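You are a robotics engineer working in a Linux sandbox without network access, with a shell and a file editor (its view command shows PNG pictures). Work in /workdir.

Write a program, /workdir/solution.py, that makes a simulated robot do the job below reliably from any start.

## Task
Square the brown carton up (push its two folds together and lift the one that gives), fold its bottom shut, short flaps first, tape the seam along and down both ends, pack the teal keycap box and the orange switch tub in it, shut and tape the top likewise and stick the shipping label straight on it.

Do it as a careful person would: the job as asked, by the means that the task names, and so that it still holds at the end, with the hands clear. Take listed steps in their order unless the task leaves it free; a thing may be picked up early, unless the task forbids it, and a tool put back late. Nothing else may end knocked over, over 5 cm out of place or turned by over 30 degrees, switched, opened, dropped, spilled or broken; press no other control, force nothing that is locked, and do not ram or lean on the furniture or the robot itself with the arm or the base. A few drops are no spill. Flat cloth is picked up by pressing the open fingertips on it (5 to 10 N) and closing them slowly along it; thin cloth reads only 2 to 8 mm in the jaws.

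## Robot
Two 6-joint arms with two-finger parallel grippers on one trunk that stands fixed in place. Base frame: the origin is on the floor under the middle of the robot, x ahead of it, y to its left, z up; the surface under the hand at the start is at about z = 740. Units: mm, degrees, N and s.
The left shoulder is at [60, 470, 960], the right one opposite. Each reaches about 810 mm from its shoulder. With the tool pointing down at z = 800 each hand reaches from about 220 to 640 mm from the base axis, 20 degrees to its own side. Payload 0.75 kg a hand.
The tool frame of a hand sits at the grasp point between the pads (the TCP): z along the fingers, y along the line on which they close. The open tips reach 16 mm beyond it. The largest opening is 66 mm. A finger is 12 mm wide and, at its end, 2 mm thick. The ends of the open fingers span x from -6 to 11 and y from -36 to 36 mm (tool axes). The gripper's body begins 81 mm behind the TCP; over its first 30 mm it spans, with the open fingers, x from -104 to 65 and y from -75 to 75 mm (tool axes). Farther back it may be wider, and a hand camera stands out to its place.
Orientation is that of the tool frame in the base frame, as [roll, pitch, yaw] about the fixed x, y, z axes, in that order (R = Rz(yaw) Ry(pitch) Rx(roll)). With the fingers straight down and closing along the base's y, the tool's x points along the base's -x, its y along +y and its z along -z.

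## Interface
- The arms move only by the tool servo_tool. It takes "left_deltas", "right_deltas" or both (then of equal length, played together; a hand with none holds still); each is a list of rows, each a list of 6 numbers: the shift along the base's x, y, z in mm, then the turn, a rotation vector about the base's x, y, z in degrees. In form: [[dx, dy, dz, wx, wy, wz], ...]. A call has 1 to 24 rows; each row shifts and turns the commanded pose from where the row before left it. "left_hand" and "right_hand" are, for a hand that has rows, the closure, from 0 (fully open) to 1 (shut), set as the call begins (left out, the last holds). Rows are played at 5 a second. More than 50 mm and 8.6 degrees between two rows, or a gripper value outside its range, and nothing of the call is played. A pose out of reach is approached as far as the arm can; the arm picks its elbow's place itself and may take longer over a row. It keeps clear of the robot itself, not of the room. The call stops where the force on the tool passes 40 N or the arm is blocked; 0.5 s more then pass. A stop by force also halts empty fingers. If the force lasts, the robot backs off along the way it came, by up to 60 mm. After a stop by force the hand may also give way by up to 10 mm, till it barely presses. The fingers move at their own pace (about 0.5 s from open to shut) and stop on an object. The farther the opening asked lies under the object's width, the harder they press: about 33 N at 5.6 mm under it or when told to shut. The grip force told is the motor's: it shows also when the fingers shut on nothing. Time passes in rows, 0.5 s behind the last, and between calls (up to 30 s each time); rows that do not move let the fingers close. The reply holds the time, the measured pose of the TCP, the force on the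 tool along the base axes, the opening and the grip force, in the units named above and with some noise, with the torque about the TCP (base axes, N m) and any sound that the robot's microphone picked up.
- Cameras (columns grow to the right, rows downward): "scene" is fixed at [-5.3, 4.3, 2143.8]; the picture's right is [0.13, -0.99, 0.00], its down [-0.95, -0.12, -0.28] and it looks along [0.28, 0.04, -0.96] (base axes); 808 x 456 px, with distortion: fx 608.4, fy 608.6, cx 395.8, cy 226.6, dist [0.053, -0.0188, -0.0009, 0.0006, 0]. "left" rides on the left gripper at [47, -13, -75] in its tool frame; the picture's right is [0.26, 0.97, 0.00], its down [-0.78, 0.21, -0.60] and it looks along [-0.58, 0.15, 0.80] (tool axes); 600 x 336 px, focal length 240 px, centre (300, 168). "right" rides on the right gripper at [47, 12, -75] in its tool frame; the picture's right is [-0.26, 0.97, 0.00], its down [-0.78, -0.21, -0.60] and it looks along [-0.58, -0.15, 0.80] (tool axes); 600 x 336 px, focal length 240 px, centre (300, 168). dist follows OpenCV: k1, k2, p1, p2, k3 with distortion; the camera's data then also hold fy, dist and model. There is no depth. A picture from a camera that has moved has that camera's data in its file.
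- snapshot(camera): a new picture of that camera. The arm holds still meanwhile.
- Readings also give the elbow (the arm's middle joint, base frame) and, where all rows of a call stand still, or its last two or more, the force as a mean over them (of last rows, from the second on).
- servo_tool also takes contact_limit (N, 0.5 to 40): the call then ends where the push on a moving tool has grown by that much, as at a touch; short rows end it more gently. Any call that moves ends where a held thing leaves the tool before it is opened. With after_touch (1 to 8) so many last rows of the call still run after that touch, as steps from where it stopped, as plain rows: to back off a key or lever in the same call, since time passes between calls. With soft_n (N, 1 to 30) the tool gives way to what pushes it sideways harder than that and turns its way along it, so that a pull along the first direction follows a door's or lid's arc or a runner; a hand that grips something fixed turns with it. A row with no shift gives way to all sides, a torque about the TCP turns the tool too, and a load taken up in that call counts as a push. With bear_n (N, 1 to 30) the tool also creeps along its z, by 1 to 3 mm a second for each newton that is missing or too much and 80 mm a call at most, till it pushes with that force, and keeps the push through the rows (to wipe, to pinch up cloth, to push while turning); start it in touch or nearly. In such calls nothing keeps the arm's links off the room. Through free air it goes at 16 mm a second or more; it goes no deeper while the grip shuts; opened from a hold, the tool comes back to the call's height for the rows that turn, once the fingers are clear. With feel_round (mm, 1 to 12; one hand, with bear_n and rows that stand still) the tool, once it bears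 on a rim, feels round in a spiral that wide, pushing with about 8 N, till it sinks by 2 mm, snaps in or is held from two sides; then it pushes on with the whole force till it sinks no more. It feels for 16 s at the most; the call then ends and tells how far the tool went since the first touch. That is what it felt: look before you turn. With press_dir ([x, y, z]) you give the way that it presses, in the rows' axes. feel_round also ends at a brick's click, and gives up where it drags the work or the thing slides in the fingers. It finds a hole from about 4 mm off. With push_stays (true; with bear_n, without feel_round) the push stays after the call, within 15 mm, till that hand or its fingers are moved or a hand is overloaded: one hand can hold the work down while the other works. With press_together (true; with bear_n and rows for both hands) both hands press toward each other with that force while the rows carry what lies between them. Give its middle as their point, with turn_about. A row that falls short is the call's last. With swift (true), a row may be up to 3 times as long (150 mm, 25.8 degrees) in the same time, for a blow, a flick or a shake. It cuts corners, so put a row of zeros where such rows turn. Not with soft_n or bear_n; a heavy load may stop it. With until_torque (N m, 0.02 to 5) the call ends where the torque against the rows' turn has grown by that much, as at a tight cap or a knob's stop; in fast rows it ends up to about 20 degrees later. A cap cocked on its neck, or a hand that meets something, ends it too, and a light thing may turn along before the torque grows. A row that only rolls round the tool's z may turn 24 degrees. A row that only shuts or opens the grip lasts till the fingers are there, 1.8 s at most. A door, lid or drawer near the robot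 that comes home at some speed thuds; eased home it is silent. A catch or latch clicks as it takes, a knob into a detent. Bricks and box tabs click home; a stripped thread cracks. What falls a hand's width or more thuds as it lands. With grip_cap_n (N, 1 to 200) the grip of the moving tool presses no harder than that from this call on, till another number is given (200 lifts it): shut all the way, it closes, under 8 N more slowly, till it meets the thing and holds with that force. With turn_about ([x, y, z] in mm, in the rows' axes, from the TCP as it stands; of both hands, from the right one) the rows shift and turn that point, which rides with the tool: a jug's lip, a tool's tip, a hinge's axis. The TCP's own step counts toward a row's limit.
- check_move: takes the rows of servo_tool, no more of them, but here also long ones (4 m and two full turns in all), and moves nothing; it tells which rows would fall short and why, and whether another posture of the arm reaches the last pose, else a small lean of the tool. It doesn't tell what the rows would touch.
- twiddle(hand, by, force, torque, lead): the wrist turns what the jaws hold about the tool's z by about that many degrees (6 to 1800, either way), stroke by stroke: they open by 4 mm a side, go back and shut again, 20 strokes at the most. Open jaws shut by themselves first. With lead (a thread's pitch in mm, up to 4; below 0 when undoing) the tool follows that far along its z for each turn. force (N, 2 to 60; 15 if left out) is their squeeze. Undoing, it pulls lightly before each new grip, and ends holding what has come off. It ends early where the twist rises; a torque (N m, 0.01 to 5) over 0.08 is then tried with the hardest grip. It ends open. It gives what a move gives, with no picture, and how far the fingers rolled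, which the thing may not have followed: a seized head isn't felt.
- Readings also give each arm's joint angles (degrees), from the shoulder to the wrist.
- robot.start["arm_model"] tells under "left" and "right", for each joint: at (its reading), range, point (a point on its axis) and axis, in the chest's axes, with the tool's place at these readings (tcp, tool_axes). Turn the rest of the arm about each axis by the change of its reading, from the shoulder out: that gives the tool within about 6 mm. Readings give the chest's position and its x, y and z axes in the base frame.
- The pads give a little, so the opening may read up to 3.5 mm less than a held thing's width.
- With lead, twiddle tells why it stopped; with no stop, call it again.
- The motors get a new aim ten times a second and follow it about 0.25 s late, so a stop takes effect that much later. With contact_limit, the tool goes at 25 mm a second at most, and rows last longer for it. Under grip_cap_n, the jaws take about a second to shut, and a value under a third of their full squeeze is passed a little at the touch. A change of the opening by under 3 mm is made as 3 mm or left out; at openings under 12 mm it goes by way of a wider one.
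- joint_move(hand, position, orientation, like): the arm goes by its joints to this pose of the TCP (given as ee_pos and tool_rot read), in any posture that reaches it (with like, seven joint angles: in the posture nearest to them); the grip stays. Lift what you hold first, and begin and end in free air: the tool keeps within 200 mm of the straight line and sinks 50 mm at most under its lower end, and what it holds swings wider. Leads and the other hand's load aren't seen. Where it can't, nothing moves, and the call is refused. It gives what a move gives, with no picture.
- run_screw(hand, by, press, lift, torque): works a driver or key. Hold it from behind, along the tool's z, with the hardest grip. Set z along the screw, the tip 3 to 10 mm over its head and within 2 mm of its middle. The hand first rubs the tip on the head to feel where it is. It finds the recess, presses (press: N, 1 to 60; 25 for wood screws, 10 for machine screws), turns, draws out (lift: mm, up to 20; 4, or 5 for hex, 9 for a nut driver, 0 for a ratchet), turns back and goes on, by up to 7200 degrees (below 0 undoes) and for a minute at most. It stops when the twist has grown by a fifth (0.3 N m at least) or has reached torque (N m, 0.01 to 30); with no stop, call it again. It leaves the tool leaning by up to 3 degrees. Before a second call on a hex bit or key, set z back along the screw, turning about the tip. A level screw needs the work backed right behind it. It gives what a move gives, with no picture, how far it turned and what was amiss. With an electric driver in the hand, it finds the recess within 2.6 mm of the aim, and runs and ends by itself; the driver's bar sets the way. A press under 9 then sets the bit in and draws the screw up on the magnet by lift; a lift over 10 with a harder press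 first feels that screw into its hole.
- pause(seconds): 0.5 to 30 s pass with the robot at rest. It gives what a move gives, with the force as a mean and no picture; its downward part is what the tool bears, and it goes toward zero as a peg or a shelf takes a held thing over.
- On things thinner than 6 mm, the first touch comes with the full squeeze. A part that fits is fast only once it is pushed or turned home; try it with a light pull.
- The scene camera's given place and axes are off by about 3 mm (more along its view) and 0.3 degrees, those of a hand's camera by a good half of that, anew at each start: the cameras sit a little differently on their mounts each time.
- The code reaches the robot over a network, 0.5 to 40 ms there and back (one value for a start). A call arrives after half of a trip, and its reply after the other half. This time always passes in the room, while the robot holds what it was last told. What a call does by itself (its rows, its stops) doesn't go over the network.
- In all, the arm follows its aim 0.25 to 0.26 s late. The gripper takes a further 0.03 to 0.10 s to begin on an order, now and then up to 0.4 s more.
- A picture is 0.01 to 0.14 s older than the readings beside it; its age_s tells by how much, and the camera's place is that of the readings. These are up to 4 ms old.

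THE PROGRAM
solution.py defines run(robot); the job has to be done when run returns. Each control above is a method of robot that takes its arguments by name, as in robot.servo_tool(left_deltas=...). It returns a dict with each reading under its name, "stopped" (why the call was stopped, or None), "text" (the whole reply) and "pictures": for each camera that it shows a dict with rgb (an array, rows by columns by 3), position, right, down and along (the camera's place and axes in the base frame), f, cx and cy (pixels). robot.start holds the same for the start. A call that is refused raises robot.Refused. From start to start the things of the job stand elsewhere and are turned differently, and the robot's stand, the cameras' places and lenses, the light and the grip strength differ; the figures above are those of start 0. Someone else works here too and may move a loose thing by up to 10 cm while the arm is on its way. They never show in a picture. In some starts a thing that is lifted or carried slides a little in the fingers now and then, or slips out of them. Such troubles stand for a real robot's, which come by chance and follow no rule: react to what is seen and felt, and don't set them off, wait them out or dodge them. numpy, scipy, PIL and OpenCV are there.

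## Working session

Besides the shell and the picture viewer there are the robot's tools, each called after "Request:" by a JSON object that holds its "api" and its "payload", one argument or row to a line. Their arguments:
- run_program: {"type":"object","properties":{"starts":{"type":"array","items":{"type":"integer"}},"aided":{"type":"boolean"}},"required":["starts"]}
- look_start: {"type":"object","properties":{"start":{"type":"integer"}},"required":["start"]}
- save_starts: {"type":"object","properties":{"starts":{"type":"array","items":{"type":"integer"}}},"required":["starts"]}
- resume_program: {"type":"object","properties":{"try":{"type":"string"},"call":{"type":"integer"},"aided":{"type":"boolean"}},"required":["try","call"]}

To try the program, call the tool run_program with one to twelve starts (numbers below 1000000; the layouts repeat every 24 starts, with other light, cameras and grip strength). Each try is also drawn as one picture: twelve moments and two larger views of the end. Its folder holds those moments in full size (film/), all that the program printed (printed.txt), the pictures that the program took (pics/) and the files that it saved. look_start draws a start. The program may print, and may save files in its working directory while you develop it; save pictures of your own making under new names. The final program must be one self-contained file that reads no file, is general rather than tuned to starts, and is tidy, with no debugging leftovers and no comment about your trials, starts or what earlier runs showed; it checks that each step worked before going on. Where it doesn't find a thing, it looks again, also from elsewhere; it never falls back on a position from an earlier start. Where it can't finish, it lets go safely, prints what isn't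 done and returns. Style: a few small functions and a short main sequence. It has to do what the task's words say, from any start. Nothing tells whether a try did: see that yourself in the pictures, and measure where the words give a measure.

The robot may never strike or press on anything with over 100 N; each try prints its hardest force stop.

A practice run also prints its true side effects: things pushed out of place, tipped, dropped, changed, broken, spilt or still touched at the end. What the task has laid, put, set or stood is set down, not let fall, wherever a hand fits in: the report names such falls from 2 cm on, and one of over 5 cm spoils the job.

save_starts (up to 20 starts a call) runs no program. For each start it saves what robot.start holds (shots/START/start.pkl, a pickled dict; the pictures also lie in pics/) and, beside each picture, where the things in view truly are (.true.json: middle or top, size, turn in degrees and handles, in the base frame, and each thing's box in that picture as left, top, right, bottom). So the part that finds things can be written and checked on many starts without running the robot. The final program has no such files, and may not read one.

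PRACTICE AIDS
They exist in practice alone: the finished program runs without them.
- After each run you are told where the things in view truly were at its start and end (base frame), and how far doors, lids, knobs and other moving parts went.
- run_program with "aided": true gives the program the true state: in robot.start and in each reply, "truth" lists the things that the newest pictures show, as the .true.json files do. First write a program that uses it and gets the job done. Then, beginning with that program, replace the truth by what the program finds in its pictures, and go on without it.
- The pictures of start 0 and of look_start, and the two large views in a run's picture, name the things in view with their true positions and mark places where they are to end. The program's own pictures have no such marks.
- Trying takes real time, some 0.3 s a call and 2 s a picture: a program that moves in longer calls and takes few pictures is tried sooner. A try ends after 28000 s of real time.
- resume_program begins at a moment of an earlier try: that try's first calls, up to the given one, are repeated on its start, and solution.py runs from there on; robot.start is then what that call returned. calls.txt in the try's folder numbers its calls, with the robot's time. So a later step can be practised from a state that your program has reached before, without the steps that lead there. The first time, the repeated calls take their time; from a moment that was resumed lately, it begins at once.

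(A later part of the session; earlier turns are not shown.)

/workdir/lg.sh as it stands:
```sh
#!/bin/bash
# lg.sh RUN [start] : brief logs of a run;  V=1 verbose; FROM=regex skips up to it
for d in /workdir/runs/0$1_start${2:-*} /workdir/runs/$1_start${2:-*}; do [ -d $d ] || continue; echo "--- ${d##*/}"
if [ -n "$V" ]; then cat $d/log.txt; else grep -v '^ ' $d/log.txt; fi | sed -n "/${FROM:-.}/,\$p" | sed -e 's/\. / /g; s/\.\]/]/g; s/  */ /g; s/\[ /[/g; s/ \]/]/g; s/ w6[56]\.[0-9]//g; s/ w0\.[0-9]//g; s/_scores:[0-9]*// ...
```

```bash
cd /workdir; head -c 28000 s2/f_job.py
```

```text
# ---------------------------------------------------------------- helpers of the steps

def hand(point, along, closing, tip=TIP):
    return tip_at(vec(*point), aim(along, closing), tip)


def pushing(frame, T, *force):
    """A goal from a pose and a force that are both given in a frame."""
    return frame @ T, frame[:3, :3] @ vec(*force)


def together(goals):
    """Paths for some arms, from a list of their joint goals."""
    return {arm: [goal[arm] for goal in goals] for arm in goals[0]}


def poses_of(goals):
    return {arm: goal[0] for arm, goal in goals.items()}


def withdraw(rig):
    """Let go of whatever the hands pinch or press, and draw them back. What they carry is lifted."""
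    for arm in rig.arms:
        back = UP if len(arm.held) else -arm.pose[:3, 2]
        ways = back, unit(UP + back), UP, unit(shoulder(arm.side) + 400 * UP - origin(arm.pose))
        away = [T for T in (shifted(arm.pose, way * 70) for way in ways) if arm.room(arm.joints(T)) > 2]
        with contextlib.suppress(Failed):
            if arm.opening > 1.5 and not len(arm.held):
                arm.hold()
                rig.grip({arm: min(arm.opening + 20, OPEN)})
            rig.move({arm: (away + [arm.target])[0]}, step=12)


def persist(rig, step, *arguments, tries=4, look=True):
    """Do a step; where it goes wrong, draw back, look at the carton and do it anew."""
    for attempt in range(1, tries + 1):
        try:
            if look and attempt > 1 and rig.carton and FLAT not in rig.places:
                observe(rig, skew=12)
            return step(rig, *arguments)
        except Failed as trouble:
            trouble_note(step, trouble)  # DEV
            withdraw(rig)
            if attempt == tries:
                raise
            print(f"{trouble}: trying again")


def reaching(rig, arm, choices, **details):
    """A need for site_scores: an arm has to reach one of some lists of poses, which are given in the site's frame."""
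    return lambda sites: margins(rig, arm, sites[:, None, None] @ choices, **details)


def site_scores(sites, needs, cost):
    """For some frames, how well the worst need is met there. A need gives the margins of its choices at each frame."""
    score = 10 - cost
    for need in needs:
        hopeful = np.flatnonzero(score > -50)
        for some in np.split(hopeful, range(40, len(hopeful), 40)):
            score[some] = np.minimum(score[some], need(sites[some]).max(1) - cost[some])
    site_note(sites, score, needs)  # DEV
    return score


def better_site(rig, scores_at, here, *ranges, tolerance=5):
    """The best of all sites in some ranges of x, y and yaw; None if the present place is about as good."""
    sites = np.r_[[here], level(*combinations(*ranges))]
    scores = scores_at(rig, sites)
    return sites[scores.argmax()] if scores[0] < scores.max() - tolerance else None


def remoteness(sites, x, y, yaw, per_degree):
    return norm(vec(origin(sites)[:, 0] - x, origin(sites)[:, 1] - y, per_degree * wrap(yaw_of(sites) - yaw))) / 25


def footprint_gaps(rig, frames, half_length, half_width, but=(), height=30):
    """How far a rectangle keeps from everything but the table's top, at each of some frames."""
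    outline = dashed(rectangle(-half_length, half_length, -half_width, half_width, height))[::2, 0]
    return distances(apply(frames, outline), surroundings(rig, but)[1:]).min(-1)


# ---------------------------------------------------------------- carrying the keycap box and the tub

HOVER = 125
WIDTHS = {KEYCAPS: 48, TUB: 51, GUN: 22}
GRASPS = {KEYCAPS: [tip_at(vec(x, 0, 15), rot_z(turn) @ rot_y(180 + tilt))
                    for x in range(-45, 46, 15) for turn in (0, 180) for tilt in (-32, -20, -10, 0, 10, 20, 32)],
          TUB: [pose((0, 0, 50), rot_z(turn) @ rot_y(180 + tilt)) for turn in range(0, 360, 30) for tilt in (-20, -10, 0, 10)]}
SHAPES = {KEYCAPS: [(x, 0, 16, 26) for x in (-45, -15, 15, 45)], TUB: [(0, 0, 20, 30), (0, 0, 42, 30)]}


def in_tool(grasp, spheres):
    return np.c_[apply(inverse(grasp), np.array(spheres)[:, :3]), np.array(spheres)[:, 3]]


def approach(rig, arm, name, plan):
    """Hover over a thing until it shows where the plan has it. plan makes a list of poses that begins with the grasp."""
    for _ in range(4):
        expected = rig.places[name]
        poses = plan(expected)
        found = locate(rig, name, views_from(rig, {arm: raised(poses[0], HOVER)}))
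        period = {KEYCAPS: 180, TUB: 1e-3}.get(name, 360)
        turn = wrap(yaw_of(found) - yaw_of(expected), period)
        rig.places[name] = found = pose(origin(found), rot_z(yaw_of(expected) + turn))
        if norm(origin(found) - origin(expected)) < 15 and abs(turn) < 10 and norm(origin(arm.pose) - origin(poses[0])) < 140:
            return [found @ inverse(expected) @ poses[0], *poses[1:]]
    raise Failed(f"the {name} does not stay in one place")


def check_grip(arm, name):
    if abs(arm.opening - WIDTHS[name]) > 6:
        arm.hold()
        raise Failed(f"the {name} is not in the fingers")


def take_hold(rig, arm, name, pick, opening=OPEN):
    rig.move({arm: raised(pick, 45)}, grips={arm: opening}, grip_cap_n=200)
    rig.settle(arm)
    rig.move({arm: pick}, step=10)
    rig.grip({arm: 0})
    check_grip(arm, name)


def let_go(rig, arm, opening, up=100):
    arm.hold()
    rig.grip({arm: opening})
    rig.move({arm: raised(arm.target, up)}, step=15, grip_cap_n=200)


def hover_over_carton(rig, T):
    """Bring the right hand's load to a pose over the carton and see whether that is still there. Returns how it was moved."""
    start = rig.carton.frame
    for _ in range(3):
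        moved = rig.carton.frame @ inverse(start)
        travel(rig, {rig.right: moved @ T})
        found = rig.carton.sought(views_of_carton(rig))
        if not found or norm(difference(rig.carton.frame, found.frame)) < 8:
            return moved
        rig.carton = found
    raise Failed("the carton does not stay in one place")


def set_down(rig, arm, name, put, entry, spare):
    rig.settle(arm)
    rig.follow({arm: [raised(put, 45), raised(put, 22)]}, step=15)
    rig.settle(arm)
    check_grip(arm, name)
    rig.move({arm: put}, step=6)
    let_go(rig, arm, min(WIDTHS[name] + spare, OPEN), 45)
    rig.move({arm: shifted(put, entry)}, step=15)


def picking_margins(rig, arm, name, place):
    picks = np.stack([raised(place @ np.array(GRASPS[name]), up) for up in (0, 30, HOVER)], 1)
    return margins(rig, arm, picks, [rig.carton.blocks() if rig.carton else []], OPEN, [name])


def carry(rig, arm, name, goals, entry=60 * UP, spare=15):
    """Pick a thing up and set it down at the best of some poses, to which it comes from a given offset."""
    around, grasps = rig.carton.blocks() if rig.carton else [], np.array(GRASPS[name])
    puts = np.array(goals) @ grasps[:, None]
    scores = margins(rig, arm, np.stack([puts, raised(puts, 45), shifted(puts, entry)], 2), [around] * 3, WIDTHS[name] + spare, [name])

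    def plan(place):
        best = pick_best(arm, np.minimum(picking_margins(rig, arm, name, place), scores.max(1)) - norm(origin(grasps)[:, :2]) / 8)
        return place @ grasps[best], puts[best, scores[best].argmax()]

    pick, put = approach(rig, arm, name, plan)
    grasp = inverse(rig.places[name]) @ pick
    take_hold(rig, arm, name, pick)
    arm.hold(in_tool(grasp, SHAPES[name]))
    place = rig.places.pop(name)
    try:
        rig.move({arm: raised(pick, 50)}, step=15)
        if rig.carton:
            put = hover_over_carton(rig, shifted(put, entry)) @ put
        else:
            travel(rig, {arm: shifted(put, entry)})
        set_down(rig, arm, name, put, entry, spare)
        place = put @ inverse(grasp)
    except Failed:
        if len(arm.held):
            withdraw(rig)
            travel(rig, {arm: raised(pick, 60)})
            set_down(rig, arm, name, pick, 60 * UP, spare)
        raise
    finally:
        rig.places[name] = place


def free_spots(rig, name, xs, ys, wish, arms):
    """Poses for a thing near a wished place, on the bare table or on the flat carton, within reach of some arms."""
    spots = level(*combinations(xs, ys, range(0, 180, 30)))
    half = vec(*THINGS[name].boxes[0][1][:2])
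    things = [block(T, (-75, -65, -9), (100, 65, 9)) for T in rig.places.values()]
    clutter = rig.clutter[(distances(rig.clutter, things) > 0) & (rig.clutter[:, 1] < ys[-1] + 120)][::3]
    bare = (np.abs(apply(inverse(spots), clutter)[..., :2]) - half).max(-1).min(-1)
    on_flat = (np.abs(apply(inverse(rig.places.get(FLAT, np.eye(4))), origin(spots))[:, :2]) < (175, 115) - half[0]).all(1)
    gap = np.where(on_flat, np.minimum(footprint_gaps(rig, spots, *half, [name, FLAT]), 55), footprint_gaps(rig, spots, *half, [name]))
    stretch = sum(np.maximum(norm((origin(spots) - shoulder(arm.side))[:, :2]) - 570, 0) for arm in arms)
    best = (np.minimum(np.minimum(bare, 25), gap - 45) - norm(origin(spots)[:, :2] - wish) / 8 - stretch).argmax()
    return [spots[best] @ pose((0, 0, 9 * on_flat[best]), rot_z(turn)) for turn in range(0, 360, 180 if name == KEYCAPS else 45)]


def set_aside(rig, name):
    """Move a thing to the right of where the carton is handled, by way of the left hand if need be."""
    left, right = (picking_margins(rig, arm, name, rig.places[name]).max() for arm in rig.arms)
    if right < min(3, left - 6):
        spots = free_spots(rig, name, np.arange(rig.edge + 40, 520, 20), range(-140, 100, 20), (380, -20), rig.arms)
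        carry(rig, rig.left, name, spots)
        park(rig, rig.left)
    wish = (rig.edge + 130, -330) if name == KEYCAPS else (rig.edge + 260, -330)
    carry(rig, rig.right, name, free_spots(rig, name, np.arange(rig.edge + 40, 620, 20), range(-440, -230, 20), wish, [rig.right]))


# ---------------------------------------------------------------- squaring the carton up

PAD = vec(2.5, -33, 16)  # the end of one finger of the open hand
FRONT_WALL = pose((-75, 0, 0))  # the middle of the wall that stays on the table, in the flat carton's frame
CLAMP_SPINS = vec(0, 180, -30, 30, 150, 210)


def fold_poses(gap, heights=(3, 6), angle=0):
    """The left hand as a stop at one fold and a right finger at the other, which is lifted by an angle."""
    late, tilt, radius = max(0, angle - 30) / 60, 25 + angle / 4, gap + np.interp(angle, (9, 16, 45, 90), (149, 147, 145, 146))
    return (hand((-107 - gap, 0, heights[0]), (sin(tilt), 0, -cos(tilt)), (-1, 0, 0)),
            hand((105 + radius * cos(angle), 0, radius * sin(angle) + heights[1] * (1 - late)),
                 (-sin(20 - 13 * late), .55 * late, -cos(20 - 13 * late)), (-1, 0, 0), PAD))


def wedge_pose(angle):
    """The left hand as it bends a short bottom flap into the lying carton."""
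    way = 5 + angle / 2.8
    return hand((-105 + 52 * sin(angle) - 7 * cos(angle), -45 - 52 * cos(angle) - 7 * sin(angle), 45),
                (cos(way) * sin(60), sin(way) * sin(60), -cos(60)), (-1, 0, 0))


def clamp_pose(side, gap, spin, lying=False):
    """An open hand against a short wall, in a frame in the middle of the carton, which leans to the right as it lies."""
    tilt = 10 * (lying and side > 0)
    return hand((-side * (105 + gap), 0, 0), (side * cos(tilt), 0, -sin(tilt)), rot_x(spin) @ UP)


def standing_way(wall, skew=10):
    """Frames of the carton's middle from lying to standing."""
    lying = wall @ pose((90 * sin(skew), -10, 92))
    standing = shifted(lying, (10, 0, 39)) @ pose(axes=rot_x(-90))
    return [lying, *(raised(lying, 120) @ pose(axes=rot_x(-15 * k)) for k in range(7)), raised(standing, 15), raised(standing, -2)]


def clamp_choices(side, way):
    stations = (1, 45), (0, 45), (0, 0), (3, 0), (5, 0), (-1, 0), (-1, 40), (-3, 50)
    return np.array([[way[i] @ clamp_pose(side, gap, spin, i == 0) for i, gap in stations] for spin in CLAMP_SPINS])


def sidestep(sites):
    """How far the carton is slid to the right while its walls rise, so that the right hand still reaches them."""
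    return np.clip(origin(sites)[..., 1] - 90, 0, 90)


def squaring_scores(rig, sites):
    def need(arm, choices, opening, share=1):
        at = reaching(rig, arm, np.array(choices), opening=opening, but=[FLAT])
        return lambda sites: at(sites @ pose(vec(share * sidestep(sites), 0, 0)))

    needs = [need(rig.left, [FRONT_WALL @ [wedge_pose(0), wedge_pose(115)]], 0),
             need(rig.right, [FRONT_WALL @ [fold_poses(0, angle=90)[1]]], OPEN)]
    needs += [need(arm, [[FRONT_WALL @ T]], OPEN * (arm is rig.right), 0) for arm, T in zip(rig.arms, fold_poses(16, (12, 12)))]
    needs += [need(arm, clamp_choices(arm.side, standing_way(FRONT_WALL)), OPEN) for arm in rig.arms]
    cramped = np.maximum(15 - np.minimum(footprint_gaps(rig, sites, 181, 120, [FLAT]), origin(sites)[:, 0] - rig.edge - 90), 0)
    return site_scores(sites, needs, 1.5 * cramped + sidestep(sites) / 20 + remoteness(sites, 380, 100, -100, 7))


PRESS_POINTS = vec(*combinations((-162, -80, 15, 90, 162), (-100, 0, 100)), 9)  # on the flat carton


def press_pose(arm, points):
    """The shut hand on level things, leaning a little so that it reaches both near and far."""
    x, y, _ = np.moveaxis(points - shoulder(arm.side), -1, 0)
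    lean = np.interp(np.hypot(x, y), (250, 600, 705), (8, -12, -37))
    return tip_at(points, rot_z(bearing(x, y)) @ rot_y(lean) @ rot_z(-bearing(x, y)) @ rot_y(180))


def press_pairs(rig, frames, spare=0):
    """For poses of the flat carton: with which pairs of points under the left and right hands it can be turned."""
    points = np.float32(apply(frames, PRESS_POINTS))
    left, right = ((np.abs(norm((points - shoulder(arm.side))[..., :2]) - 475) < 230 - spare) & (points[..., 0] > rig.edge + 8 + spare)
                   for arm in rig.arms)
    return (left[..., :, None] & right[..., None, :] & (points[..., :, None, 1] - points[..., None, :, 1] > 120 + spare)
            & (norm(PRESS_POINTS[:, None] - PRESS_POINTS) > 230))


def sliding_way(rig, start, goal):
    """Poses through which the flat carton can slide to a goal without touching anything."""
    start, goal = (np.r_[origin(T)[:2], yaw_of(T)] for T in (start, goal))
    start[2] = goal[2] + wrap(start[2] - goal[2])
    states = vec(*np.meshgrid(goal[0] + 15 * np.arange(-6, 20), goal[1] + 15 * np.arange(-14, 26),
                              np.linspace(goal[2], start[2], int(abs(start[2] - goal[2]) / 9) + 2), indexing="ij"))
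    frames, moves = level(*np.moveaxis(states, -1, 0)), list(itertools.product((-1, 0, 1), repeat=3))
    clear = np.minimum(footprint_gaps(rig, frames, 181, 120, [FLAT]), states[..., 0] - rig.edge - 50)
    pairs = np.packbits(press_pairs(rig, frames, 12).reshape(*clear.shape, -1), -1)
    tolls = [(1 + np.maximum(20 - clear, 0) ** 2 / 30) * (norm(move) or 1e6)
             + 500 * abs(move[2]) * ~(pairs & np.roll(pairs, np.negative(move), (0, 1, 2))).any(-1) for move in moves]
    rest = np.full(clear.shape, 1e9)
    rest[6, 14, 0] = 0
    for _ in range(70):
        around = np.lib.stride_tricks.sliding_window_view(np.pad(rest, 1, constant_values=1e9), clear.shape)
        ahead = around.reshape(-1, *clear.shape) + tolls
        rest = np.minimum(rest, ahead.min(0))
    cells = [np.unravel_index(norm((states - start) * (1, 1, 100)).argmin(), clear.shape)]
    while rest[cells[-1]] and len(cells) < 70:
        cells.append(tuple(np.add(cells[-1], moves[ahead[(slice(None), *cells[-1])].argmin()])))
    log('slide clearance', min(clear[cell] for cell in cells).round(), len(cells), round(rest[cells[0]]), *[np.int32(states[cell]) for cell in cells[::5]])  # DEV
    return level(*np.array([start] + [states[cell] for cell in cells[1:] or cells]).T)


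def drag(rig, paths):
    """Press on something with the shut fingertips and lead them along their paths."""
    travel(rig, {arm: raised(path[0], 70) for arm, path in paths.items()}, 0)
    rig.move({arm: raised(path[0], 14) for arm, path in paths.items()}, step=12)
    rig.move({arm: (path[0], -8 * UP) for arm, path in paths.items()}, step=7)
    rig.follow({arm: [(b, 3 * unit(origin(b) - origin(a) + 1e-6) - 8 * UP) for a, b in zip(path, path[1:])]
                for arm, path in paths.items()}, step=14, batch=12)
    rig.follow({arm: [(path[-1], -8 * UP), raised(path[-1], 15), raised(path[-1], 70)] for arm, path in paths.items()}, step=15)


def slide_flat(rig, way):
    """Slide the flat carton along the first stretch of a way: with two fingertips, or straight with one."""
    lengths = np.cumprod(press_pairs(rig, way), 0).sum(0)
    apart = norm(PRESS_POINTS[:, None] - PRESS_POINTS)
    pair = np.unravel_index((lengths * (apart + 200)).argmax(), lengths.shape)
    straight = np.sum(np.abs(yaw_of(way) - yaw_of(way[0])) < 0.01)
    if max(lengths[pair], straight) < 2:
        raise Failed("the flat carton cannot be turned where it lies")
    if lengths[pair] >= straight:
        points = {arm: apply(way[:lengths[pair]], PRESS_POINTS[i]) for arm, i in zip(rig.arms, pair)}
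    else:
        points = {rig.left: apply(way[:straight], (15, 0, 9))}
    drag(rig, {arm: press_pose(arm, along) for arm, along in points.items()})
    rig.places[FLAT] = way[len(points[rig.left]) - 1]


def place_flat(rig):
    """Bring the flat carton to where both hands can square it up."""
    for _ in range(10):
        park(rig, rig.right)
        place = locate(rig, FLAT, views_from(rig, {rig.left: vantage(rig, rig.left, origin(rig.places[FLAT]), 400, (10, 25))}))
        site = better_site(rig, squaring_scores, place, np.arange(rig.edge + 105, 470, 15), range(40, 260, 15), (-92, -100, -108, -116))
        if site is None:
            return place
        slide_flat(rig, sliding_way(rig, place, site))
    raise Failed("the flat carton does not slide to a free place")


def push_folds(rig):
    """Push the two folds together and lift the one that gives until the walls stand. Returns the lower wall's frame."""
    site = place_flat(rig)

    def wall(angle):
        return site @ FRONT_WALL @ pose((np.interp(angle, (28, 90), (0, sidestep(site))), 0, 0))

    def both(gap, heights, push=0, angle=0, down=0):
        return {arm: pushing(wall(angle), T, arm.side * push, 0, -down) for arm, T in zip(rig.arms, fold_poses(gap, heights, angle))}

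    def tips():
        return np.array([apply(rig.left.pose, TIP), apply(rig.right.pose, PAD)])

    def span():
        return norm(np.subtract(*tips()))

    travel(rig, poses_of(both(16, (70, 70))), {rig.left: 0, rig.right: OPEN})
    rig.move(both(16, (10, 10)))
    rig.move(both(16, (-6, -6), down=3), step=5)
    wanted = tips()[:, 2] + (3.5, 6)
    heights = wanted - TABLE
    for _ in range(8):
        rig.move(both(14, heights + 10))
        for goals in (both(6, heights), both(0, heights, 3), both(0, heights, 21)):
            rig.move(goals, step=4)
            miss = wanted - tips()[:, 2]
            log('fold miss', miss, 'span', round(span(), 1))  # DEV
            if span() < 345:
                rig.move(both(14, heights + 2), step=8)
                raise Failed("the fingers slid over the folds")
            if np.abs(miss).max() > 2.2:
                heights = heights + miss
                break
        else:
            before = span()
            rig.move(both(0, heights, 21, 9), step=5, batch=1)
            rig.follow(together([both(0, heights, 17, 16), both(0, heights, 10, 28)]), step=10, batch=1)
            log('gain', round(before - span(), 1))  # DEV
            if 5 < before - span() < 25:
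                rig.follow(together([both(0, heights, push, angle) for push, angle in ((5, 45), (3, 60), (2, 75), (2, 90))]), step=8)
                return wall(90)
            rig.move(both(0, heights, 5), step=10)
        rig.move(both(14, heights + 2), step=6)
    raise Failed("no fold of the flat carton gives")


def wedge_open(rig, wall):
    """While the right finger holds the walls up, bend a short flap in so that they stay so."""
    left, right = rig.arms
    rig.move({right: pushing(wall, fold_poses(-6, (0, 0), 90)[1], -2, 0, -24)}, step=6)
    rig.move({left: wall @ shifted(fold_poses(0, angle=90)[0], (-35, 0, 67))})
    rig.move({left: wall @ shifted(wedge_pose(0), (-30, 0, 40))}, by_joints=True)
    rig.move({left: wall @ shifted(wedge_pose(0), (-12, 0, 0))})
    rig.follow({left: [pushing(wall, wedge_pose(angle), *vec(cos(angle), sin(angle), 0) * min(3, angle / 10))
                       for angle in range(0, 116, 23)]}, step=10, batch=3)
    rig.follow({left: [wall @ T for T in (*map(wedge_pose, (85, 55, 20)), shifted(wedge_pose(0), (-30, 0, 40)))]}, step=15)
    rig.move({right: shifted(right.pose, wall[:3, :3] @ (10, 0, 20))}, step=8)
    rig.move({right: shifted(right.pose, wall[:3, :3] @ (40, 0, 50))})


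def square_up(rig):
    rig.carton = None
    wall = push_folds(rig)
    wedge_open(rig, wall)
    rig.carton = LyingCarton(wall, UPSIDE_DOWN, 6, (50, 0, 0, 0))
    observe(rig, skew=15)
    del rig.places[FLAT]


def stand_up(rig):
    """Take the lying carton between both hands and stand it bottom up."""
    carton = rig.carton
    if not isinstance(carton, LyingCarton):
        return
    lying, *_, standing = way = standing_way(raised(carton.frame, -carton.top), carton.skew)
    spins = {arm: CLAMP_SPINS[best_of(rig, arm, clamp_choices(arm.side, way), (), OPEN, cost=6 * np.abs(sin(CLAMP_SPINS)))]
             for arm in rig.arms}

    def both(frame, gap, push=0):
        return {arm: pushing(frame, clamp_pose(arm.side, gap, spins[arm], frame is lying), arm.side * push, 0, 0) for arm in rig.arms}

    travel(rig, poses_of(both(way[1], 45)), OPEN)
    rig.move(both(lying, 45))
    rig.follow(together([both(lying, 0), both(lying, 0, 9)]), step=8)
    rig.carton = Carton(standing @ pose((0, 0, -17), rot_x(90) @ rot_z(180)), UPSIDE_DOWN, carton.skew, carton.flaps)
    rig.follow(together([both(frame, 0, 9) for frame in way[1:-1]]), step=15, turn=6, batch=12)
    rig.follow(together([both(standing, 0, 9), both(raised(standing, 2), 6)]), step=5)
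    rig.follow(together([both(raised(standing, 5), 40), both(way[-3], 50)]), step=15)
    try:
        observe(rig, skew=15)
    except Failed:
        rig.carton = carton
        raise


# ---------------------------------------------------------------- moving the standing carton

def crampedness(rig, sites, half_length=109):
    return np.maximum(25 - np.minimum(footprint_gaps(rig, sites, half_length, 79), origin(sites)[:, 0] - rig.edge - 65), 0)


def swivel(rig, way):
    """Draw the open carton along a way by a long flap."""
    arm, carton = rig.left, rig.carton
    which = RIGHT if carton.flaps[LEFT] > 25 else LEFT
    flap = inverse(carton.frame) @ carton.flap(which, carton.flaps[which])
    pinches = [flap @ pose((0, 0, FLAP - 35), rot_x(tilt) @ aim(-UP, (spin, 0, 0))) for spin in (1, -1) for tilt in (-20, 0, 20)]
    choices = [[way[0] @ pinch @ pose((0, 0, -70)), *(way @ pinch), way[-1] @ pinch @ pose((0, 0, -70))] for pinch in pinches]
    above, *path, away = best_poses(rig, arm, choices, (), 40)
    travel(rig, {arm: above}, 40)
    rig.move({arm: path[0]}, step=15)
    rig.grip({arm: 0})
    rig.follow({arm: path[1:]}, step=12)
    rig.grip({arm: 30})
    rig.move({arm: away})


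def corner_pose(side, end, turn, spin, tilt, gap=0, up=0):
    """An open hand astride one of the carton's upright edges, in the frame of the top."""
    inward = bearing(-end * side, -side)
    between = vec(109 * end * side, 79 * side, up - 30) + rot_z(inward - end * turn) @ (33, 0, 0)
    facing = rot_z(inward + end * turn)
    return tip_at(between - facing @ (4 + gap, 0, 0), facing @ rot_y(180 - tilt) @ rot_z(spin))


def slide_shut(rig, way):
    """Slide the shut carton along a way, with two opposite corners in the open hands."""
    stations = (0, 24, 80), (0, 24), (0,), (len(way) // 2,), (-1,), (-1, 24), (-1, 24, 80)

    def best_hold(arm, end):
        holds = list(itertools.product([end], (19, 8, 26), (0, 180), (35, 45, 55)))
        choices = np.array([[way[i] @ corner_pose(arm.side, *hold, *off) for i, *off in stations] for hold in holds])
        scores = margins(rig, arm, choices, (), OPEN) - np.abs(np.array(holds)[:, 1] - 19) / 3
        return scores.max(), holds[scores.argmax()]

    best = max(({arm: best_hold(arm, end) for arm in rig.arms} for end in (1, -1)), key=lambda pair: min(pair.values()))

    def both(frame, *off, push=0):
        poses = {arm: frame @ corner_pose(arm.side, *hold, *off) for arm, (_, hold) in best.items()}
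        return {arm: (T, push * unit(origin(poses[rig.other(arm)]) - origin(T))) for arm, T in poses.items()}

    travel(rig, poses_of(both(way[0], 24, 80)), OPEN)
    rig.follow(together([both(way[0], 24), both(way[0], 10)]), step=15)
    rig.follow(together([both(frame, push=2.5) for frame in way]), step=8, turn=3, batch=12)
    rig.follow(together([both(way[-1], 24), both(way[-1], 24, 80)]), step=12)


def bring(rig, move, scores_at, yaws):
    """Move the carton until it stands about as well as it can."""
    for attempt in range(5):
        carton = rig.carton
        site = better_site(rig, scores_at, raised(carton.frame, -carton.top), np.arange(max(rig.edge + 100, 320), 440, 12),
                           range(-40, 150, 15), yaws, tolerance=5 + 2 * attempt)
        if site is None:
            return
        move(rig, stepped(carton.frame, difference(carton.frame, raised(site, carton.top)) * np.linspace(0, 1, 6)[:, None]))
        rig.carton = Carton(site, carton.top, carton.skew, carton.flaps)
        observe(rig, skew=abs(carton.skew) + 5)
    raise Failed("the carton does not go where it is needed")


# ---------------------------------------------------------------- folding the flaps

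LED = 49  # the angle to which the right long flap is led over the short ones


def sprung(angle):
    """The angle to which a flap springs back from an angle that it was creased to."""
    return np.sign(angle) * np.clip(0.6 * abs(angle) - 7, 0, 70)


def push_along(rig, paths):
    """Lead hands along their paths a little at a time, and give up where they are held back."""
    for first in range(0, len(next(iter(paths.values()))), 2):
        rig.follow({arm: path[first:first + 2] for arm, path in paths.items()}, step=10)
        if max(norm(origin(arm.pose) - origin(arm.target)) for arm in paths) > 24:
            raise Failed("a flap is stuck")


class Stroke:
    """A plan for a fingertip that pushes a flap to an angle.

    holds are choices for the hand's pose about that fingertip, and force is the push on the flap, outward."""
    opening = 0

    def __init__(self, rig, arm, flap, end, holds, force, obstacles):
        self.arm, self.carton, self.flap, self.holds, self.force = arm, rig.carton, flap, holds, force
        self.begin, self.end = min(rig.carton.flaps[flap], 50), end
        choices = [self.spot(angle) for angle in np.linspace(self.begin, end, 4)] + [self.start(), self.release()[-1]]
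        self.holds = holds[best_of(rig, arm, np.stack(choices, 1), [obstacles] * 5, self.opening)]

    def spot(self, angle, off=0, up=0):
        point = self.touch(angle) - (off * np.sign(self.force), 0, 0)
        return shifted(self.holds, apply(self.carton.flap(self.flap, angle), point) + up * UP)

    def start(self):
        return self.spot(self.begin, 20, 50)

    def bend(self):
        return [(self.spot(angle), self.carton.flap(self.flap, angle)[:3, 0] * self.force * min(1, i / 2))
                for i, angle in enumerate(np.linspace(self.begin, self.end, 10))]

    def release(self):
        angles = np.linspace(self.end, sprung(self.end), 4)[1:]
        return [self.spot(angle, 6 if self.end > 100 else 20) for angle in angles] + [self.spot(angles[-1], 20, 50)]


class Tucking(Stroke):
    """Folds a short flap into the carton."""

    def __init__(self, rig, arm, flap):
        super().__init__(rig, arm, flap, 110, tip_at(0, leaning(10, 20, 28, 36)), -4, own_half(rig.carton, flap))

    def touch(self, angle):
        return vec(4 + max(0, 45 - angle) / 5
```

```bash
cd /workdir; tail -c +28001 s2/f_job.py
```

```text
, 0, 57)


class Wedging(Stroke):
    """Folds the far short flap in between the long walls, which keeps them square, with the inner finger of the open hand.

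    The outer finger ends behind the wall, as a stop against the other hand's push."""
    opening = OPEN

    def __init__(self, rig):
        super().__init__(rig, rig.left, FAR, 110, straddles(rig.carton, FAR, (5, 12, 20), range(-20, 21, 5)), -4, own_half(rig.carton, FAR))

    def touch(self, angle):
        return vec(2 + max(0, 30 - angle) / 4, 0, 57 / sin(max(angle, 90)))


class Spreading(Stroke):
    """Bends a long flap outward."""

    def __init__(self, rig, arm, flap):
        super().__init__(rig, arm, flap, -85, tip_at(0, leaning(10, 20, 28)), 4, own_half(rig.carton, flap))

    def touch(self, angle):
        return vec(-4, 0, 56)


class Shutting(Stroke):
    """Folds a long flap in with the inner finger of the open hand. The outer one ends beside the wall, as a stop."""
    opening = OPEN

    def __init__(self, rig, arm, end):
        flap = LEFT if arm is rig.left else RIGHT
        super().__init__(rig, arm, flap, end, straddles(rig.carton, flap, [20], range(-30, 31, 10)), -5, arm_blocks(rig.other(arm)))

    def touch(self, angle):
        return vec(3 + max(0, -angle) / 3, -30 * self.arm.side, 56)


def own_half(carton, flap):
    """What a hand at a flap has to keep clear of: the neighbouring walls and flaps, and the other hand's half of the carton."""
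    return carton.blocks(range(1 - flap % 2, 8, 2)) + [block(carton.flap(flap, 0), (-400, -180, 0), ((-107, -68)[flap % 2], 180, 400))]


def straddles(carton, flap, tilts, leans):
    """Poses of an open hand about its inner fingertip, with the outer one lower and beyond the hinge of a flap."""
    return np.array([tip_at(0, carton.flap(flap, 0)[:3, :3] @ rot_y(tilt) @ aim(-UP, (spin, 0, 0)) @ rot_y(lean), PAD * (1, spin, 1))
                     for spin in (1, -1) for tilt in tilts for lean in leans])


def push_flaps(rig, strokes, in_turn=False):
    """Push flaps, each with its hand, and let them spring back."""
    travel(rig, {stroke.arm: stroke.start() for stroke in strokes}, {stroke.arm: stroke.opening for stroke in strokes})
    rig.move({stroke.arm: stroke.spot(stroke.begin, 18) for stroke in strokes})
    for group in [[stroke] for stroke in strokes] if in_turn else [strokes]:
        push_along(rig, {stroke.arm: stroke.bend() for stroke in group})
    let_spring(rig, strokes)


def let_spring(rig, strokes):
    rig.wait()
    rig.follow({stroke.arm: stroke.release() for stroke in strokes}, step=14)
    for stroke in strokes:
        rig.carton.flaps[stroke.flap] = sprung(stroke.end)


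def pinch_pose(carton, angle, spin, back=0, inward=0):
    """The right hand round the near end of the right long flap."""
    return carton.flap(RIGHT, angle) @ hand((-inward, -56 - back * sin(50), 10 + back * cos(50)), (0, sin(50), -cos(50)), (spin, 0, 0))


def pinch_choices(carton):
    return np.array([[pinch_pose(carton, angle, spin, back) for angle, back in ((-10, 0), (LED, 0), (LED, 100))] for spin in (1, -1)])


def lead_long_flap(rig, spin):
    """The short flaps stand up enough to block the long ones: hold them down and lead the right long flap over them."""
    (left, right), carton = rig.arms, rig.carton
    first = np.clip(carton.flaps[RIGHT], -15, 20)

    def on_short(axes, angle, off=4, up=0):
        return tip_at(apply(carton.flap(FAR, angle), (off, 8, 50)) + (up - 2) * UP, axes)

    leaned = Carton(carton.frame, carton.top, carton.skew, (90, carton.flaps[LEFT], 90, LED))
    axes = best_axes(rig, left, lambda axes: [on_short(axes, 95), on_short(axes, 50, 15, 50)],
                     [leaned.blocks((1, 5, 7)) + hand_blocks(pinch_pose(carton, LED, spin))], (10, 20, 28))
    above = pinch_pose(carton, first, spin, inward=5)
    travel(rig, {left: on_short(axes, 50, 15, 50), right: raised(above, 90)}, {left: 0, right: 56})
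    rig.settle(right)
    push_along(rig, {left: [on_short(axes, 50, 15), on_short(axes, 75), (on_short(axes, 97), -1.5 * UP)],
                     right: [raised(above, 45), raised(above, 18), pinch_pose(carton, first, spin)]})
    rig.move({right: (pinch_pose(carton, 22, spin), -5 * UP)})
    rig.grip({right: 0})
    if right.opening < 1.5:
        raise Failed("the long flap is not between the fingers")
    rig.follow({right: [(pinch_pose(carton, angle, spin), -down * UP) for angle, down in ((31, 6), (40, 4), (LED, 0))]}, step=10, turn=4, batch=3)
    rig.move({left: on_short(axes, 90, up=100)})
    carton.flaps[[FAR, NEAR, RIGHT]] = 88, 88, LED


def press_flat(rig, arm):
    """Press the long flap on a hand's side flat and keep it so. Returns the stroke."""
    stroke = Shutting(rig, arm, 97)
    travel(rig, {arm: stroke.start()}, OPEN)
    rig.move({arm: stroke.spot(stroke.begin, 18)})
    push_along(rig, {arm: stroke.bend()})
    rig.carton.flaps[stroke.flap] = 90
    return stroke


def crease_long_flaps(rig):
    """Press the long flaps flat in turn, while the other hand holds the short flaps down and the carton in place."""
    (left, right), carton = rig.arms, rig.carton
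    if carton.flaps[[LEFT, RIGHT]].max() > 33:
        strokes = [press_flat(rig, arm) for arm in rig.arms[::1 if carton.flaps[LEFT] > carton.flaps[RIGHT] else -1]]
    else:
        spin = (1, -1)[best_of(rig, right, pinch_choices(carton))]
        lead_long_flap(rig, spin)
        strokes = [press_flat(rig, left)]
        rig.move({right: pinch_pose(carton, LED - 8, spin, inward=-9)}, step=3, grips={right: 38})
        rig.move({right: pinch_pose(carton, LED - 8, spin, 100, -9)}, step=12)
        carton.flaps[RIGHT] = sprung(LED)
        strokes.append(press_flat(rig, right))
    let_spring(rig, strokes)
    carton.flaps[[FAR, NEAR]] = 88


def tuck_short_flaps(rig):
    for _ in range(4):
        angles = rig.carton.flaps
        if angles[[FAR, NEAR]].min() > 52 and abs(rig.carton.skew) < 9:
            return
        slack = rig.carton.top == UPSIDE_DOWN
        push_flaps(rig, [Wedging(rig) if slack else Tucking(rig, rig.left, FAR), Tucking(rig, rig.right, NEAR)], in_turn=slack)
        observe(rig, skew=15)
    raise Failed("the short flaps do not stay folded")


def fold_long_flaps(rig):
    """Crease both long flaps so that they lean far over the short ones."""
    for _ in range(6):
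        angles = rig.carton.flaps[[LEFT, RIGHT]]
        if angles.min() > 35:
            return
        bring_to_folding(rig)
        if angles.min() < -18:
            push_flaps(rig, [Shutting(rig, arm, 8) for arm in rig.arms])
        else:
            crease_long_flaps(rig)
        observe(rig)
    raise Failed("the long flaps do not fold over the short ones")


def folding_scores(rig, sites):
    needs = [reaching(rig, rig.right, raised(pinch_choices(Carton(np.eye(4), rig.carton.top)), -TABLE))]
    return site_scores(sites, needs, crampedness(rig, sites) + remoteness(sites, 380, 45, 26, 12))


def bring_to_folding(rig):
    bring(rig, swivel, folding_scores, range(18, 35, 4))
```

```bash
cd /workdir; cp -r s2 s2_101; cat t_sw.py; cat g_.py; cat t_fetch.py | head -50; for s in 10 13 18 19 21 22; do echo "-- $s"; grep -h "GUN\|drop at\|== STAGE fell" runs/101_start$s/log.txt | cut -c1-170; done
```

```text
exec(open('g_.py').read().split("if __name__=='__main__':\n  for")[0])
np.set_printoptions(linewidth=200,suppress=True)
for s in (0,4,12,13,17,14,10):
    rig=rig_of(s); arm=rig.left; arm.aim=PARKED['left']
    place=gun_grip(arm,rig.places[GUN])@inverse(FIRST_GRASP)
    a,b=rising_way(rig,place); q=joints(1,np.array(a+b))
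    print(s,origin(place).round(),round(yaw_of(place)),'room',room(q).round()); 
    if s in(0,12): print(q[[0,6,9,12,14,15,16]].round())
top=level(380,35,44,TABLE+98)
for t in (top,raised(top,72)): print(joints(1,t@np.array([WAITING,gun_pose(155,30,10)])@GUN_GRASP).round())
import sys; sys.argv=['x']
exec(open('dry.py').read().split("if __name__")[0])
def rig_of(s):
    fake=Fake(); rig=fake.rig=Rig(fake); rig.__dict__.update(pickle.load(open('/workdir/lay/%d.pkl'%s,'rb')))
    rig.furniture=rig.furniture[:4]+[block(pose(shoulder(arm.side)), (-55, -55, -130), (55, 55, 45)) for arm in rig.arms]
    for n in (FLAT,KEYCAPS,TUB): rig.places.pop(n,None)
    return rig
if __name__=='__main__':
  for s in (4,3,6):
    rig=rig_of(s); print('start',s,'edge',rig.edge, 'label',origin(rig.places[LABEL]).round())
    for far in (60,68):
      ST=np.array([gun_pose(*at) for at in ((-135, -46, -4), (-95,-46,-4),(-98, 28, -4), (40, 12, 8), (130, 0, far), (130, -50, far), (100,-50,far), (150, -50, 35))])
      sites=level(*combinations(np.arange(max(rig.edge+90,300),440,15),range(-60,200,20),range(25,91,5)))
      L=[margins(rig,rig.left,sites[:,None]@raised(ST,top)@GUN_GRASP,held=in_tool(GUN_GRASP,GUN_SHAPE),opening=22) for top in (UPRIGHT,UPSIDE_DOWN)]
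      ok=np.minimum(*L)>-5; S=sites[ok]
      R=[margins(rig,rig.right,S[:,None,None]@np.stack([raised(holding_poses(), top + up) for up in (0, 60)], 1),opening=OPEN).max(1) for top in (UPRIGHT,UPSIDE_DOWN)]
      gap=footprint_gaps(rig,S,109,79)
      sc=np.min([L[0][ok],L[1][ok],*R,gap-10],0)
      for yaw in range(25,91,5):
        m=np.abs(yaw_of(S)-yaw)<1
        if m.any(): i=np.where(m)[0][sc[m].argmax()]; print(' far',far,'yaw',yaw,origin(S[i])[:2],[round(v[i]) for v in (L[0][ok],L[1][ok],*R,gap)], 'n>8',(sc[m]>8).sum())
exec(open('g_.py').read().split("if __name__=='__main__':\n  for")[0])
for s in (10,13,17):
  for name,x,y,yaw in ((GUN,368,-60,-179),(GUN,581,-350,142),(GUN,487,-350,113),(GUN,400,-200,-60),(OVERTURNED,400,-200,0),(OVERTURNED,400,-300,100),(OVERTURNED,500,-100,190),(OVERTURNED,350,-60,170)):
    rig=rig_of(s); fake=rig.robot; wall=origin(rig.furniture[2][0])[1]-rig.furniture[2][1][1]-10
    fake.T={a.name:forward(a.side,PARKED[a.name]) for a in rig.arms}; fake.o={a.name:66 for a in rig.arms}
    for a in rig.arms: a.aim=PARKED[a.name]; a.read(fake.reply()); a.command=a.reading
    D.calls=0; rig.carton=Carton(level(380,35,44),UPSIDE_DOWN,0,[90]*4); rig.gun_home=rig.places.pop(GUN); rig.places[name]=level(x,wall+y,yaw)
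    try: fetch_gun(rig,name); r=(origin(rig.left.pose)-apply(rig.gun_home,HANDLE_ENDS[GUN])).round()[:2]
    except Failed as e: r=e
    print(s,name[:4],x,y,yaw,'->',r,' '.join('%s/%s/%s:%d'%(*k,v) for k,v in fake.worst.items()))
-- 10
drop at [ 415.  305. 1219.]
GUN fell [([319.0, 101.0, 769.0], 26.0, 0)]
== STAGE fell call 381 t 604 cpu 65 grip 33.8 MB 325
-- 13
drop at [ 413.  304. 1216.]
GUN fell [([340.0, 144.0, 789.0], 30.0, 90)]
== STAGE fell call 362 t 549 cpu 57 grip 26.6 MB 306
-- 18
drop at [ 413.  303. 1219.]
GUN fell [([421.0, 194.0, 827.0], 83.0, 90)]
== STAGE fell call 336 t 514 cpu 51 grip 26.8 MB 317
-- 19
drop at [ 417.  302. 1214.]
GUN fell [([338.0, 165.0, 769.0], -22.0, 0)]
== STAGE fell call 346 t 518 cpu 55 grip 33.6 MB 320
-- 21
drop at [ 413.  305. 1216.]
GUN fell [([343.0, 146.0, 789.0], 36.0, 90)]
== STAGE fell call 316 t 494 cpu 53 grip 32.6 MB 307
-- 22
drop at [ 416.  302. 1216.]
GUN fell [([428.0, 190.0, 769.0], 44.0, 0)]
== STAGE fell call 397 t 682 cpu 69 grip 33.5 MB 343
```

```bash
cd /workdir; for s in 10 21 22; do W=150 ./lg.sh 101 $s | sed -n '1,/STAGE fold_flaps/p' | grep -v "^find\|^carton\|^plan\|^fold miss\|^gain\|^lying" | cut -c1-200; done
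```

```text
--- 101_start10
furniture 262.0 692.0 738.0
== survey call 69 t 111 cpu 25 grip 0.2 MB 325
== clear_table call 117 t 163 cpu 27 grip 33.8 MB 325
site squaring [367 85] -100 [15, 18, 19, 18, 11, 11] score 9 here -1041
slide clearance -7.0 34 148 [532 325 8] [457 280 8] [382 265 0] [397 235 -33] [367 280 -75] [367 205 -83] [367 130 -100]
site squaring [367 85] -100 [15, 18, 19, 18, 11, 11] score 9 here -1034
slide clearance -4.0 24 104 [397 265 7] [397 235 -28] [367 280 -73] [367 205 -82] [367 130 -100]
TROUBLE square_up a move fell short: row 6 (row 6: the arm would meet the robot's body #139 [('slide_flat', 1376), ('drag', 1359)]
site squaring [367 85] -100 [15, 18, 19, 18, 11, 11] score 9 here -1054
slide clearance -8.0 23 156 [382 250 -4] [397 250 -39] [367 265 -82] [367 190 -91] [367 115 -100]
site squaring [367 85] -100 [15, 18, 19, 18, 11, 11] score 9 here -1048
slide clearance -7.0 21 87 [397 220 -18] [397 280 -59] [367 235 -83] [367 160 -100] [367 85 -100]
TROUBLE square_up a move fell short: row 6 (row 6: the arm would meet the robot's body #169 [('slide_flat', 1376), ('drag', 1359)]
site squaring [367 85] -100 [15, 18, 19, 18, 11, 11] score 9 here -1028
slide clearance 25.0 13 14 [352 265 -79] [352 190 -86] [352 115 -93]
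site squaring [367 85] -100 [15, 18, 19, 18, 11, 11] score 9 here 9
== square_up call 232 t 355 cpu 41 grip 33.8 MB 325
== stand_up call 250 t 397 cpu 45 grip 33.8 MB 325
site folding [374 50] 26 [16] score 10 here -1022
site folding [374 50] 26 [16] score 10 here 10
== fold_flaps call 341 t 531 cpu 59 grip 33.8 MB 325
site taping [398 35] 44 [18, 17] score 9 here -1005
site taping [398 35] 44 [18, 17] score 9 here 9
drop at [415 305 1219]
MOVED brown carton ([328.0, 91.0, 861.0], 371) [354.0, 49.0, 861.0] #372 experiment:2544 [array([87, 212, 358], dtype=int32), array([-54, -662, 142], 
GUN fell [([319.0, 101.0, 769.0], 26.0, 0)]
== fell call 381 t 604 cpu 65 grip 33.8 MB 325
TROUBLE put_gun_back a move fell short: row 3 (row 3: the arm would meet the robot's body #391 [('fetch_gun', 1930), ('take_hold', 1154)]
TROUBLE put_gun_back a move fell short: row 4 (row 4: the arm would meet the robot's body #406 [('fetch_gun', 1930), ('take_hold', 1154)]
TROUBLE run a move fell short: row 4 (row 4: the arm would meet the robot's body #410 [('fetch_gun', 1930), ('take_hold', 1154)]
--- 101_start21
furniture 198.0 640.0 638.0
== survey call 69 t 113 cpu 24 grip 0.1 MB 307
== clear_table call 134 t 190 cpu 27 grip 32.3 MB 307
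site squaring [363 85] -100 [11, 18, 19, 18, 11, 11] score 9 here -20
slide clearance -3.0 4 23 [333 100 -104]
site squaring [363 85] -100 [11, 18, 19, 18, 11, 11] score 9 here 6
== square_up call 189 t 271 cpu 32 grip 32.3 MB 307
== stand_up call 206 t 308 cpu 35 grip 32.3 MB 307
site folding [380 50] 26 [12] score 10 here -1026
site folding [380 50] 26 [12] score 10 here 8
== fold_flaps call 279 t 428 cpu 46 grip 32.6 MB 307
site taping [380 35] 48 [18, 14] score 9 here -1005
site taping [380 35] 48 [18, 14] score 9 here 9
drop at [413 305 1216]
GUN fell [([343.0, 146.0, 789.0], 36.0, 90)]
== fell call 316 t 494 cpu 53 grip 32.6 MB 307
TROUBLE put_gun_back the overturned tape gun does not stay in one place #376 [('put_gun_back', 1948), ('fetch_gun', 1929)]
TROUBLE put_gun_back a move fell short: stopped in row 5 (left hand): the force on the tool passed its limit at 40 N #410 [('fetch_gun', 1930), ('take
TROUBLE run a move fell short: stopped in row 5 (left hand): the force on the tool passed its limit at 40 N #414 [('fetch_gun', 1930), ('take_hold', 1
--- 101_start22
furniture 246.0 640.0 706.0
== survey call 69 t 116 cpu 27 grip 0.2 MB 343
== clear_table call 113 t 168 cpu 29 grip 33.3 MB 343
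site squaring [366 85] -100 [15, 18, 19, 18, 11, 11] score 9 here -1031
slide clearance 21.0 13 19 [486 220 -3] [426 160 -38] [351 115 -82]
site squaring [366 85] -100 [15, 18, 19, 18, 11, 11] score 9 here -1025
slide clearance 21.0 10 14 [441 175 -21] [381 115 -65]
TROUBLE square_up a move fell short: stopped in row 2 (right hand): the force on the tool passed its limit at 40 #135 [('slide_flat', 1376), ('drag', 
site squaring [366 85] -100 [15, 18, 19, 18, 11, 11] score 9 here -1025
slide clearance 21.0 10 14 [441 175 -23] [381 115 -65]
site squaring [366 85] -100 [15, 18, 19, 18, 11, 11] score 9 here -1047
slide clearance 0.0 12 30 [456 160 -24] [411 145 -49] [351 100 -91]
TROUBLE square_up a move fell short: stopped in row 3 (right hand): the force on the tool passed its limit at 40 #162 [('slide_flat', 1376), ('drag', 
site squaring [366 85] -100 [15, 18, 19, 18, 11, 11] score 9 here -1042
slide clearance 1.0 12 30 [456 160 -25] [411 145 -50] [351 100 -91]
TROUBLE square_up a move fell short: stopped in row 4 (right hand): the force on the tool passed its limit at 40 #176 [('slide_flat', 1376), ('drag', 
site squaring [366 85] -100 [15, 18, 19, 18, 11, 11] score 9 here -1037
slide clearance 9.0 11 18 [441 160 -26] [396 130 -59] [366 85 -100]
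site squaring [366 85] -100 [15, 18, 19, 18, 11, 11] score 9 here -1051
slide clearance -4.0 12 38 [441 145 -24] [411 145 -49] [351 100 -91]
site squaring [366 85] -100 [15, 18, 19, 18, 11, 11] score 9 here -1020
slide clearance 0.0 4 17 [351 85 -79]
site squaring [366 85] -100 [15, 18, 19, 18, 11, 11] score 9 here -9
slide clearance 35.0 2 1 [366 85 -101]
site squaring [366 85] -100 [15, 18, 19, 18, 11, 11] score 9 here 9
== square_up call 271 t 457 cpu 51 grip 33.3 MB 343
== stand_up call 287 t 492 cpu 53 grip 33.3 MB 343
site folding [382 50] 26 [15] score 10 here -1024
site folding [382 50] 26 [15] score 10 here 9
== fold_flaps call 357 t 609 cpu 63 grip 33.5 MB 343
site taping [394 35] 44 [18, 17] score 9 here -1005
site taping [390.6 37.5] 44 [18, 17] score 9 here 9
drop at [416 302 1216]
GUN fell [([428.0, 190.0, 769.0], 44.0, 0)]
== fell call 397 t 682 cpu 69 grip 33.5 MB 343
MOVED brown carton ([359.0, 77.0, 861.0], 400) [341.0, 30.0, 861.0] #403 fetch_gun:1929 [array([63, 0, 54], dtype=int32), array([-82, -650, 146], dtyp
TROUBLE put_gun_back the tape gun is not in the fingers #422 [('take_hold', 1158), ('check_grip', 1150)]
TROUBLE put_gun_back a move fell short: stopped in row 5 (left hand): the force on the tool passed its limit at 40 N #437 [('fetch_gun', 1930), ('take
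TROUBLE run a move fell short: stopped in row 5 (left hand): the force on the tool passed its limit at 40 N #441 [('fetch_gun', 1930), ('take_hold', 1
```

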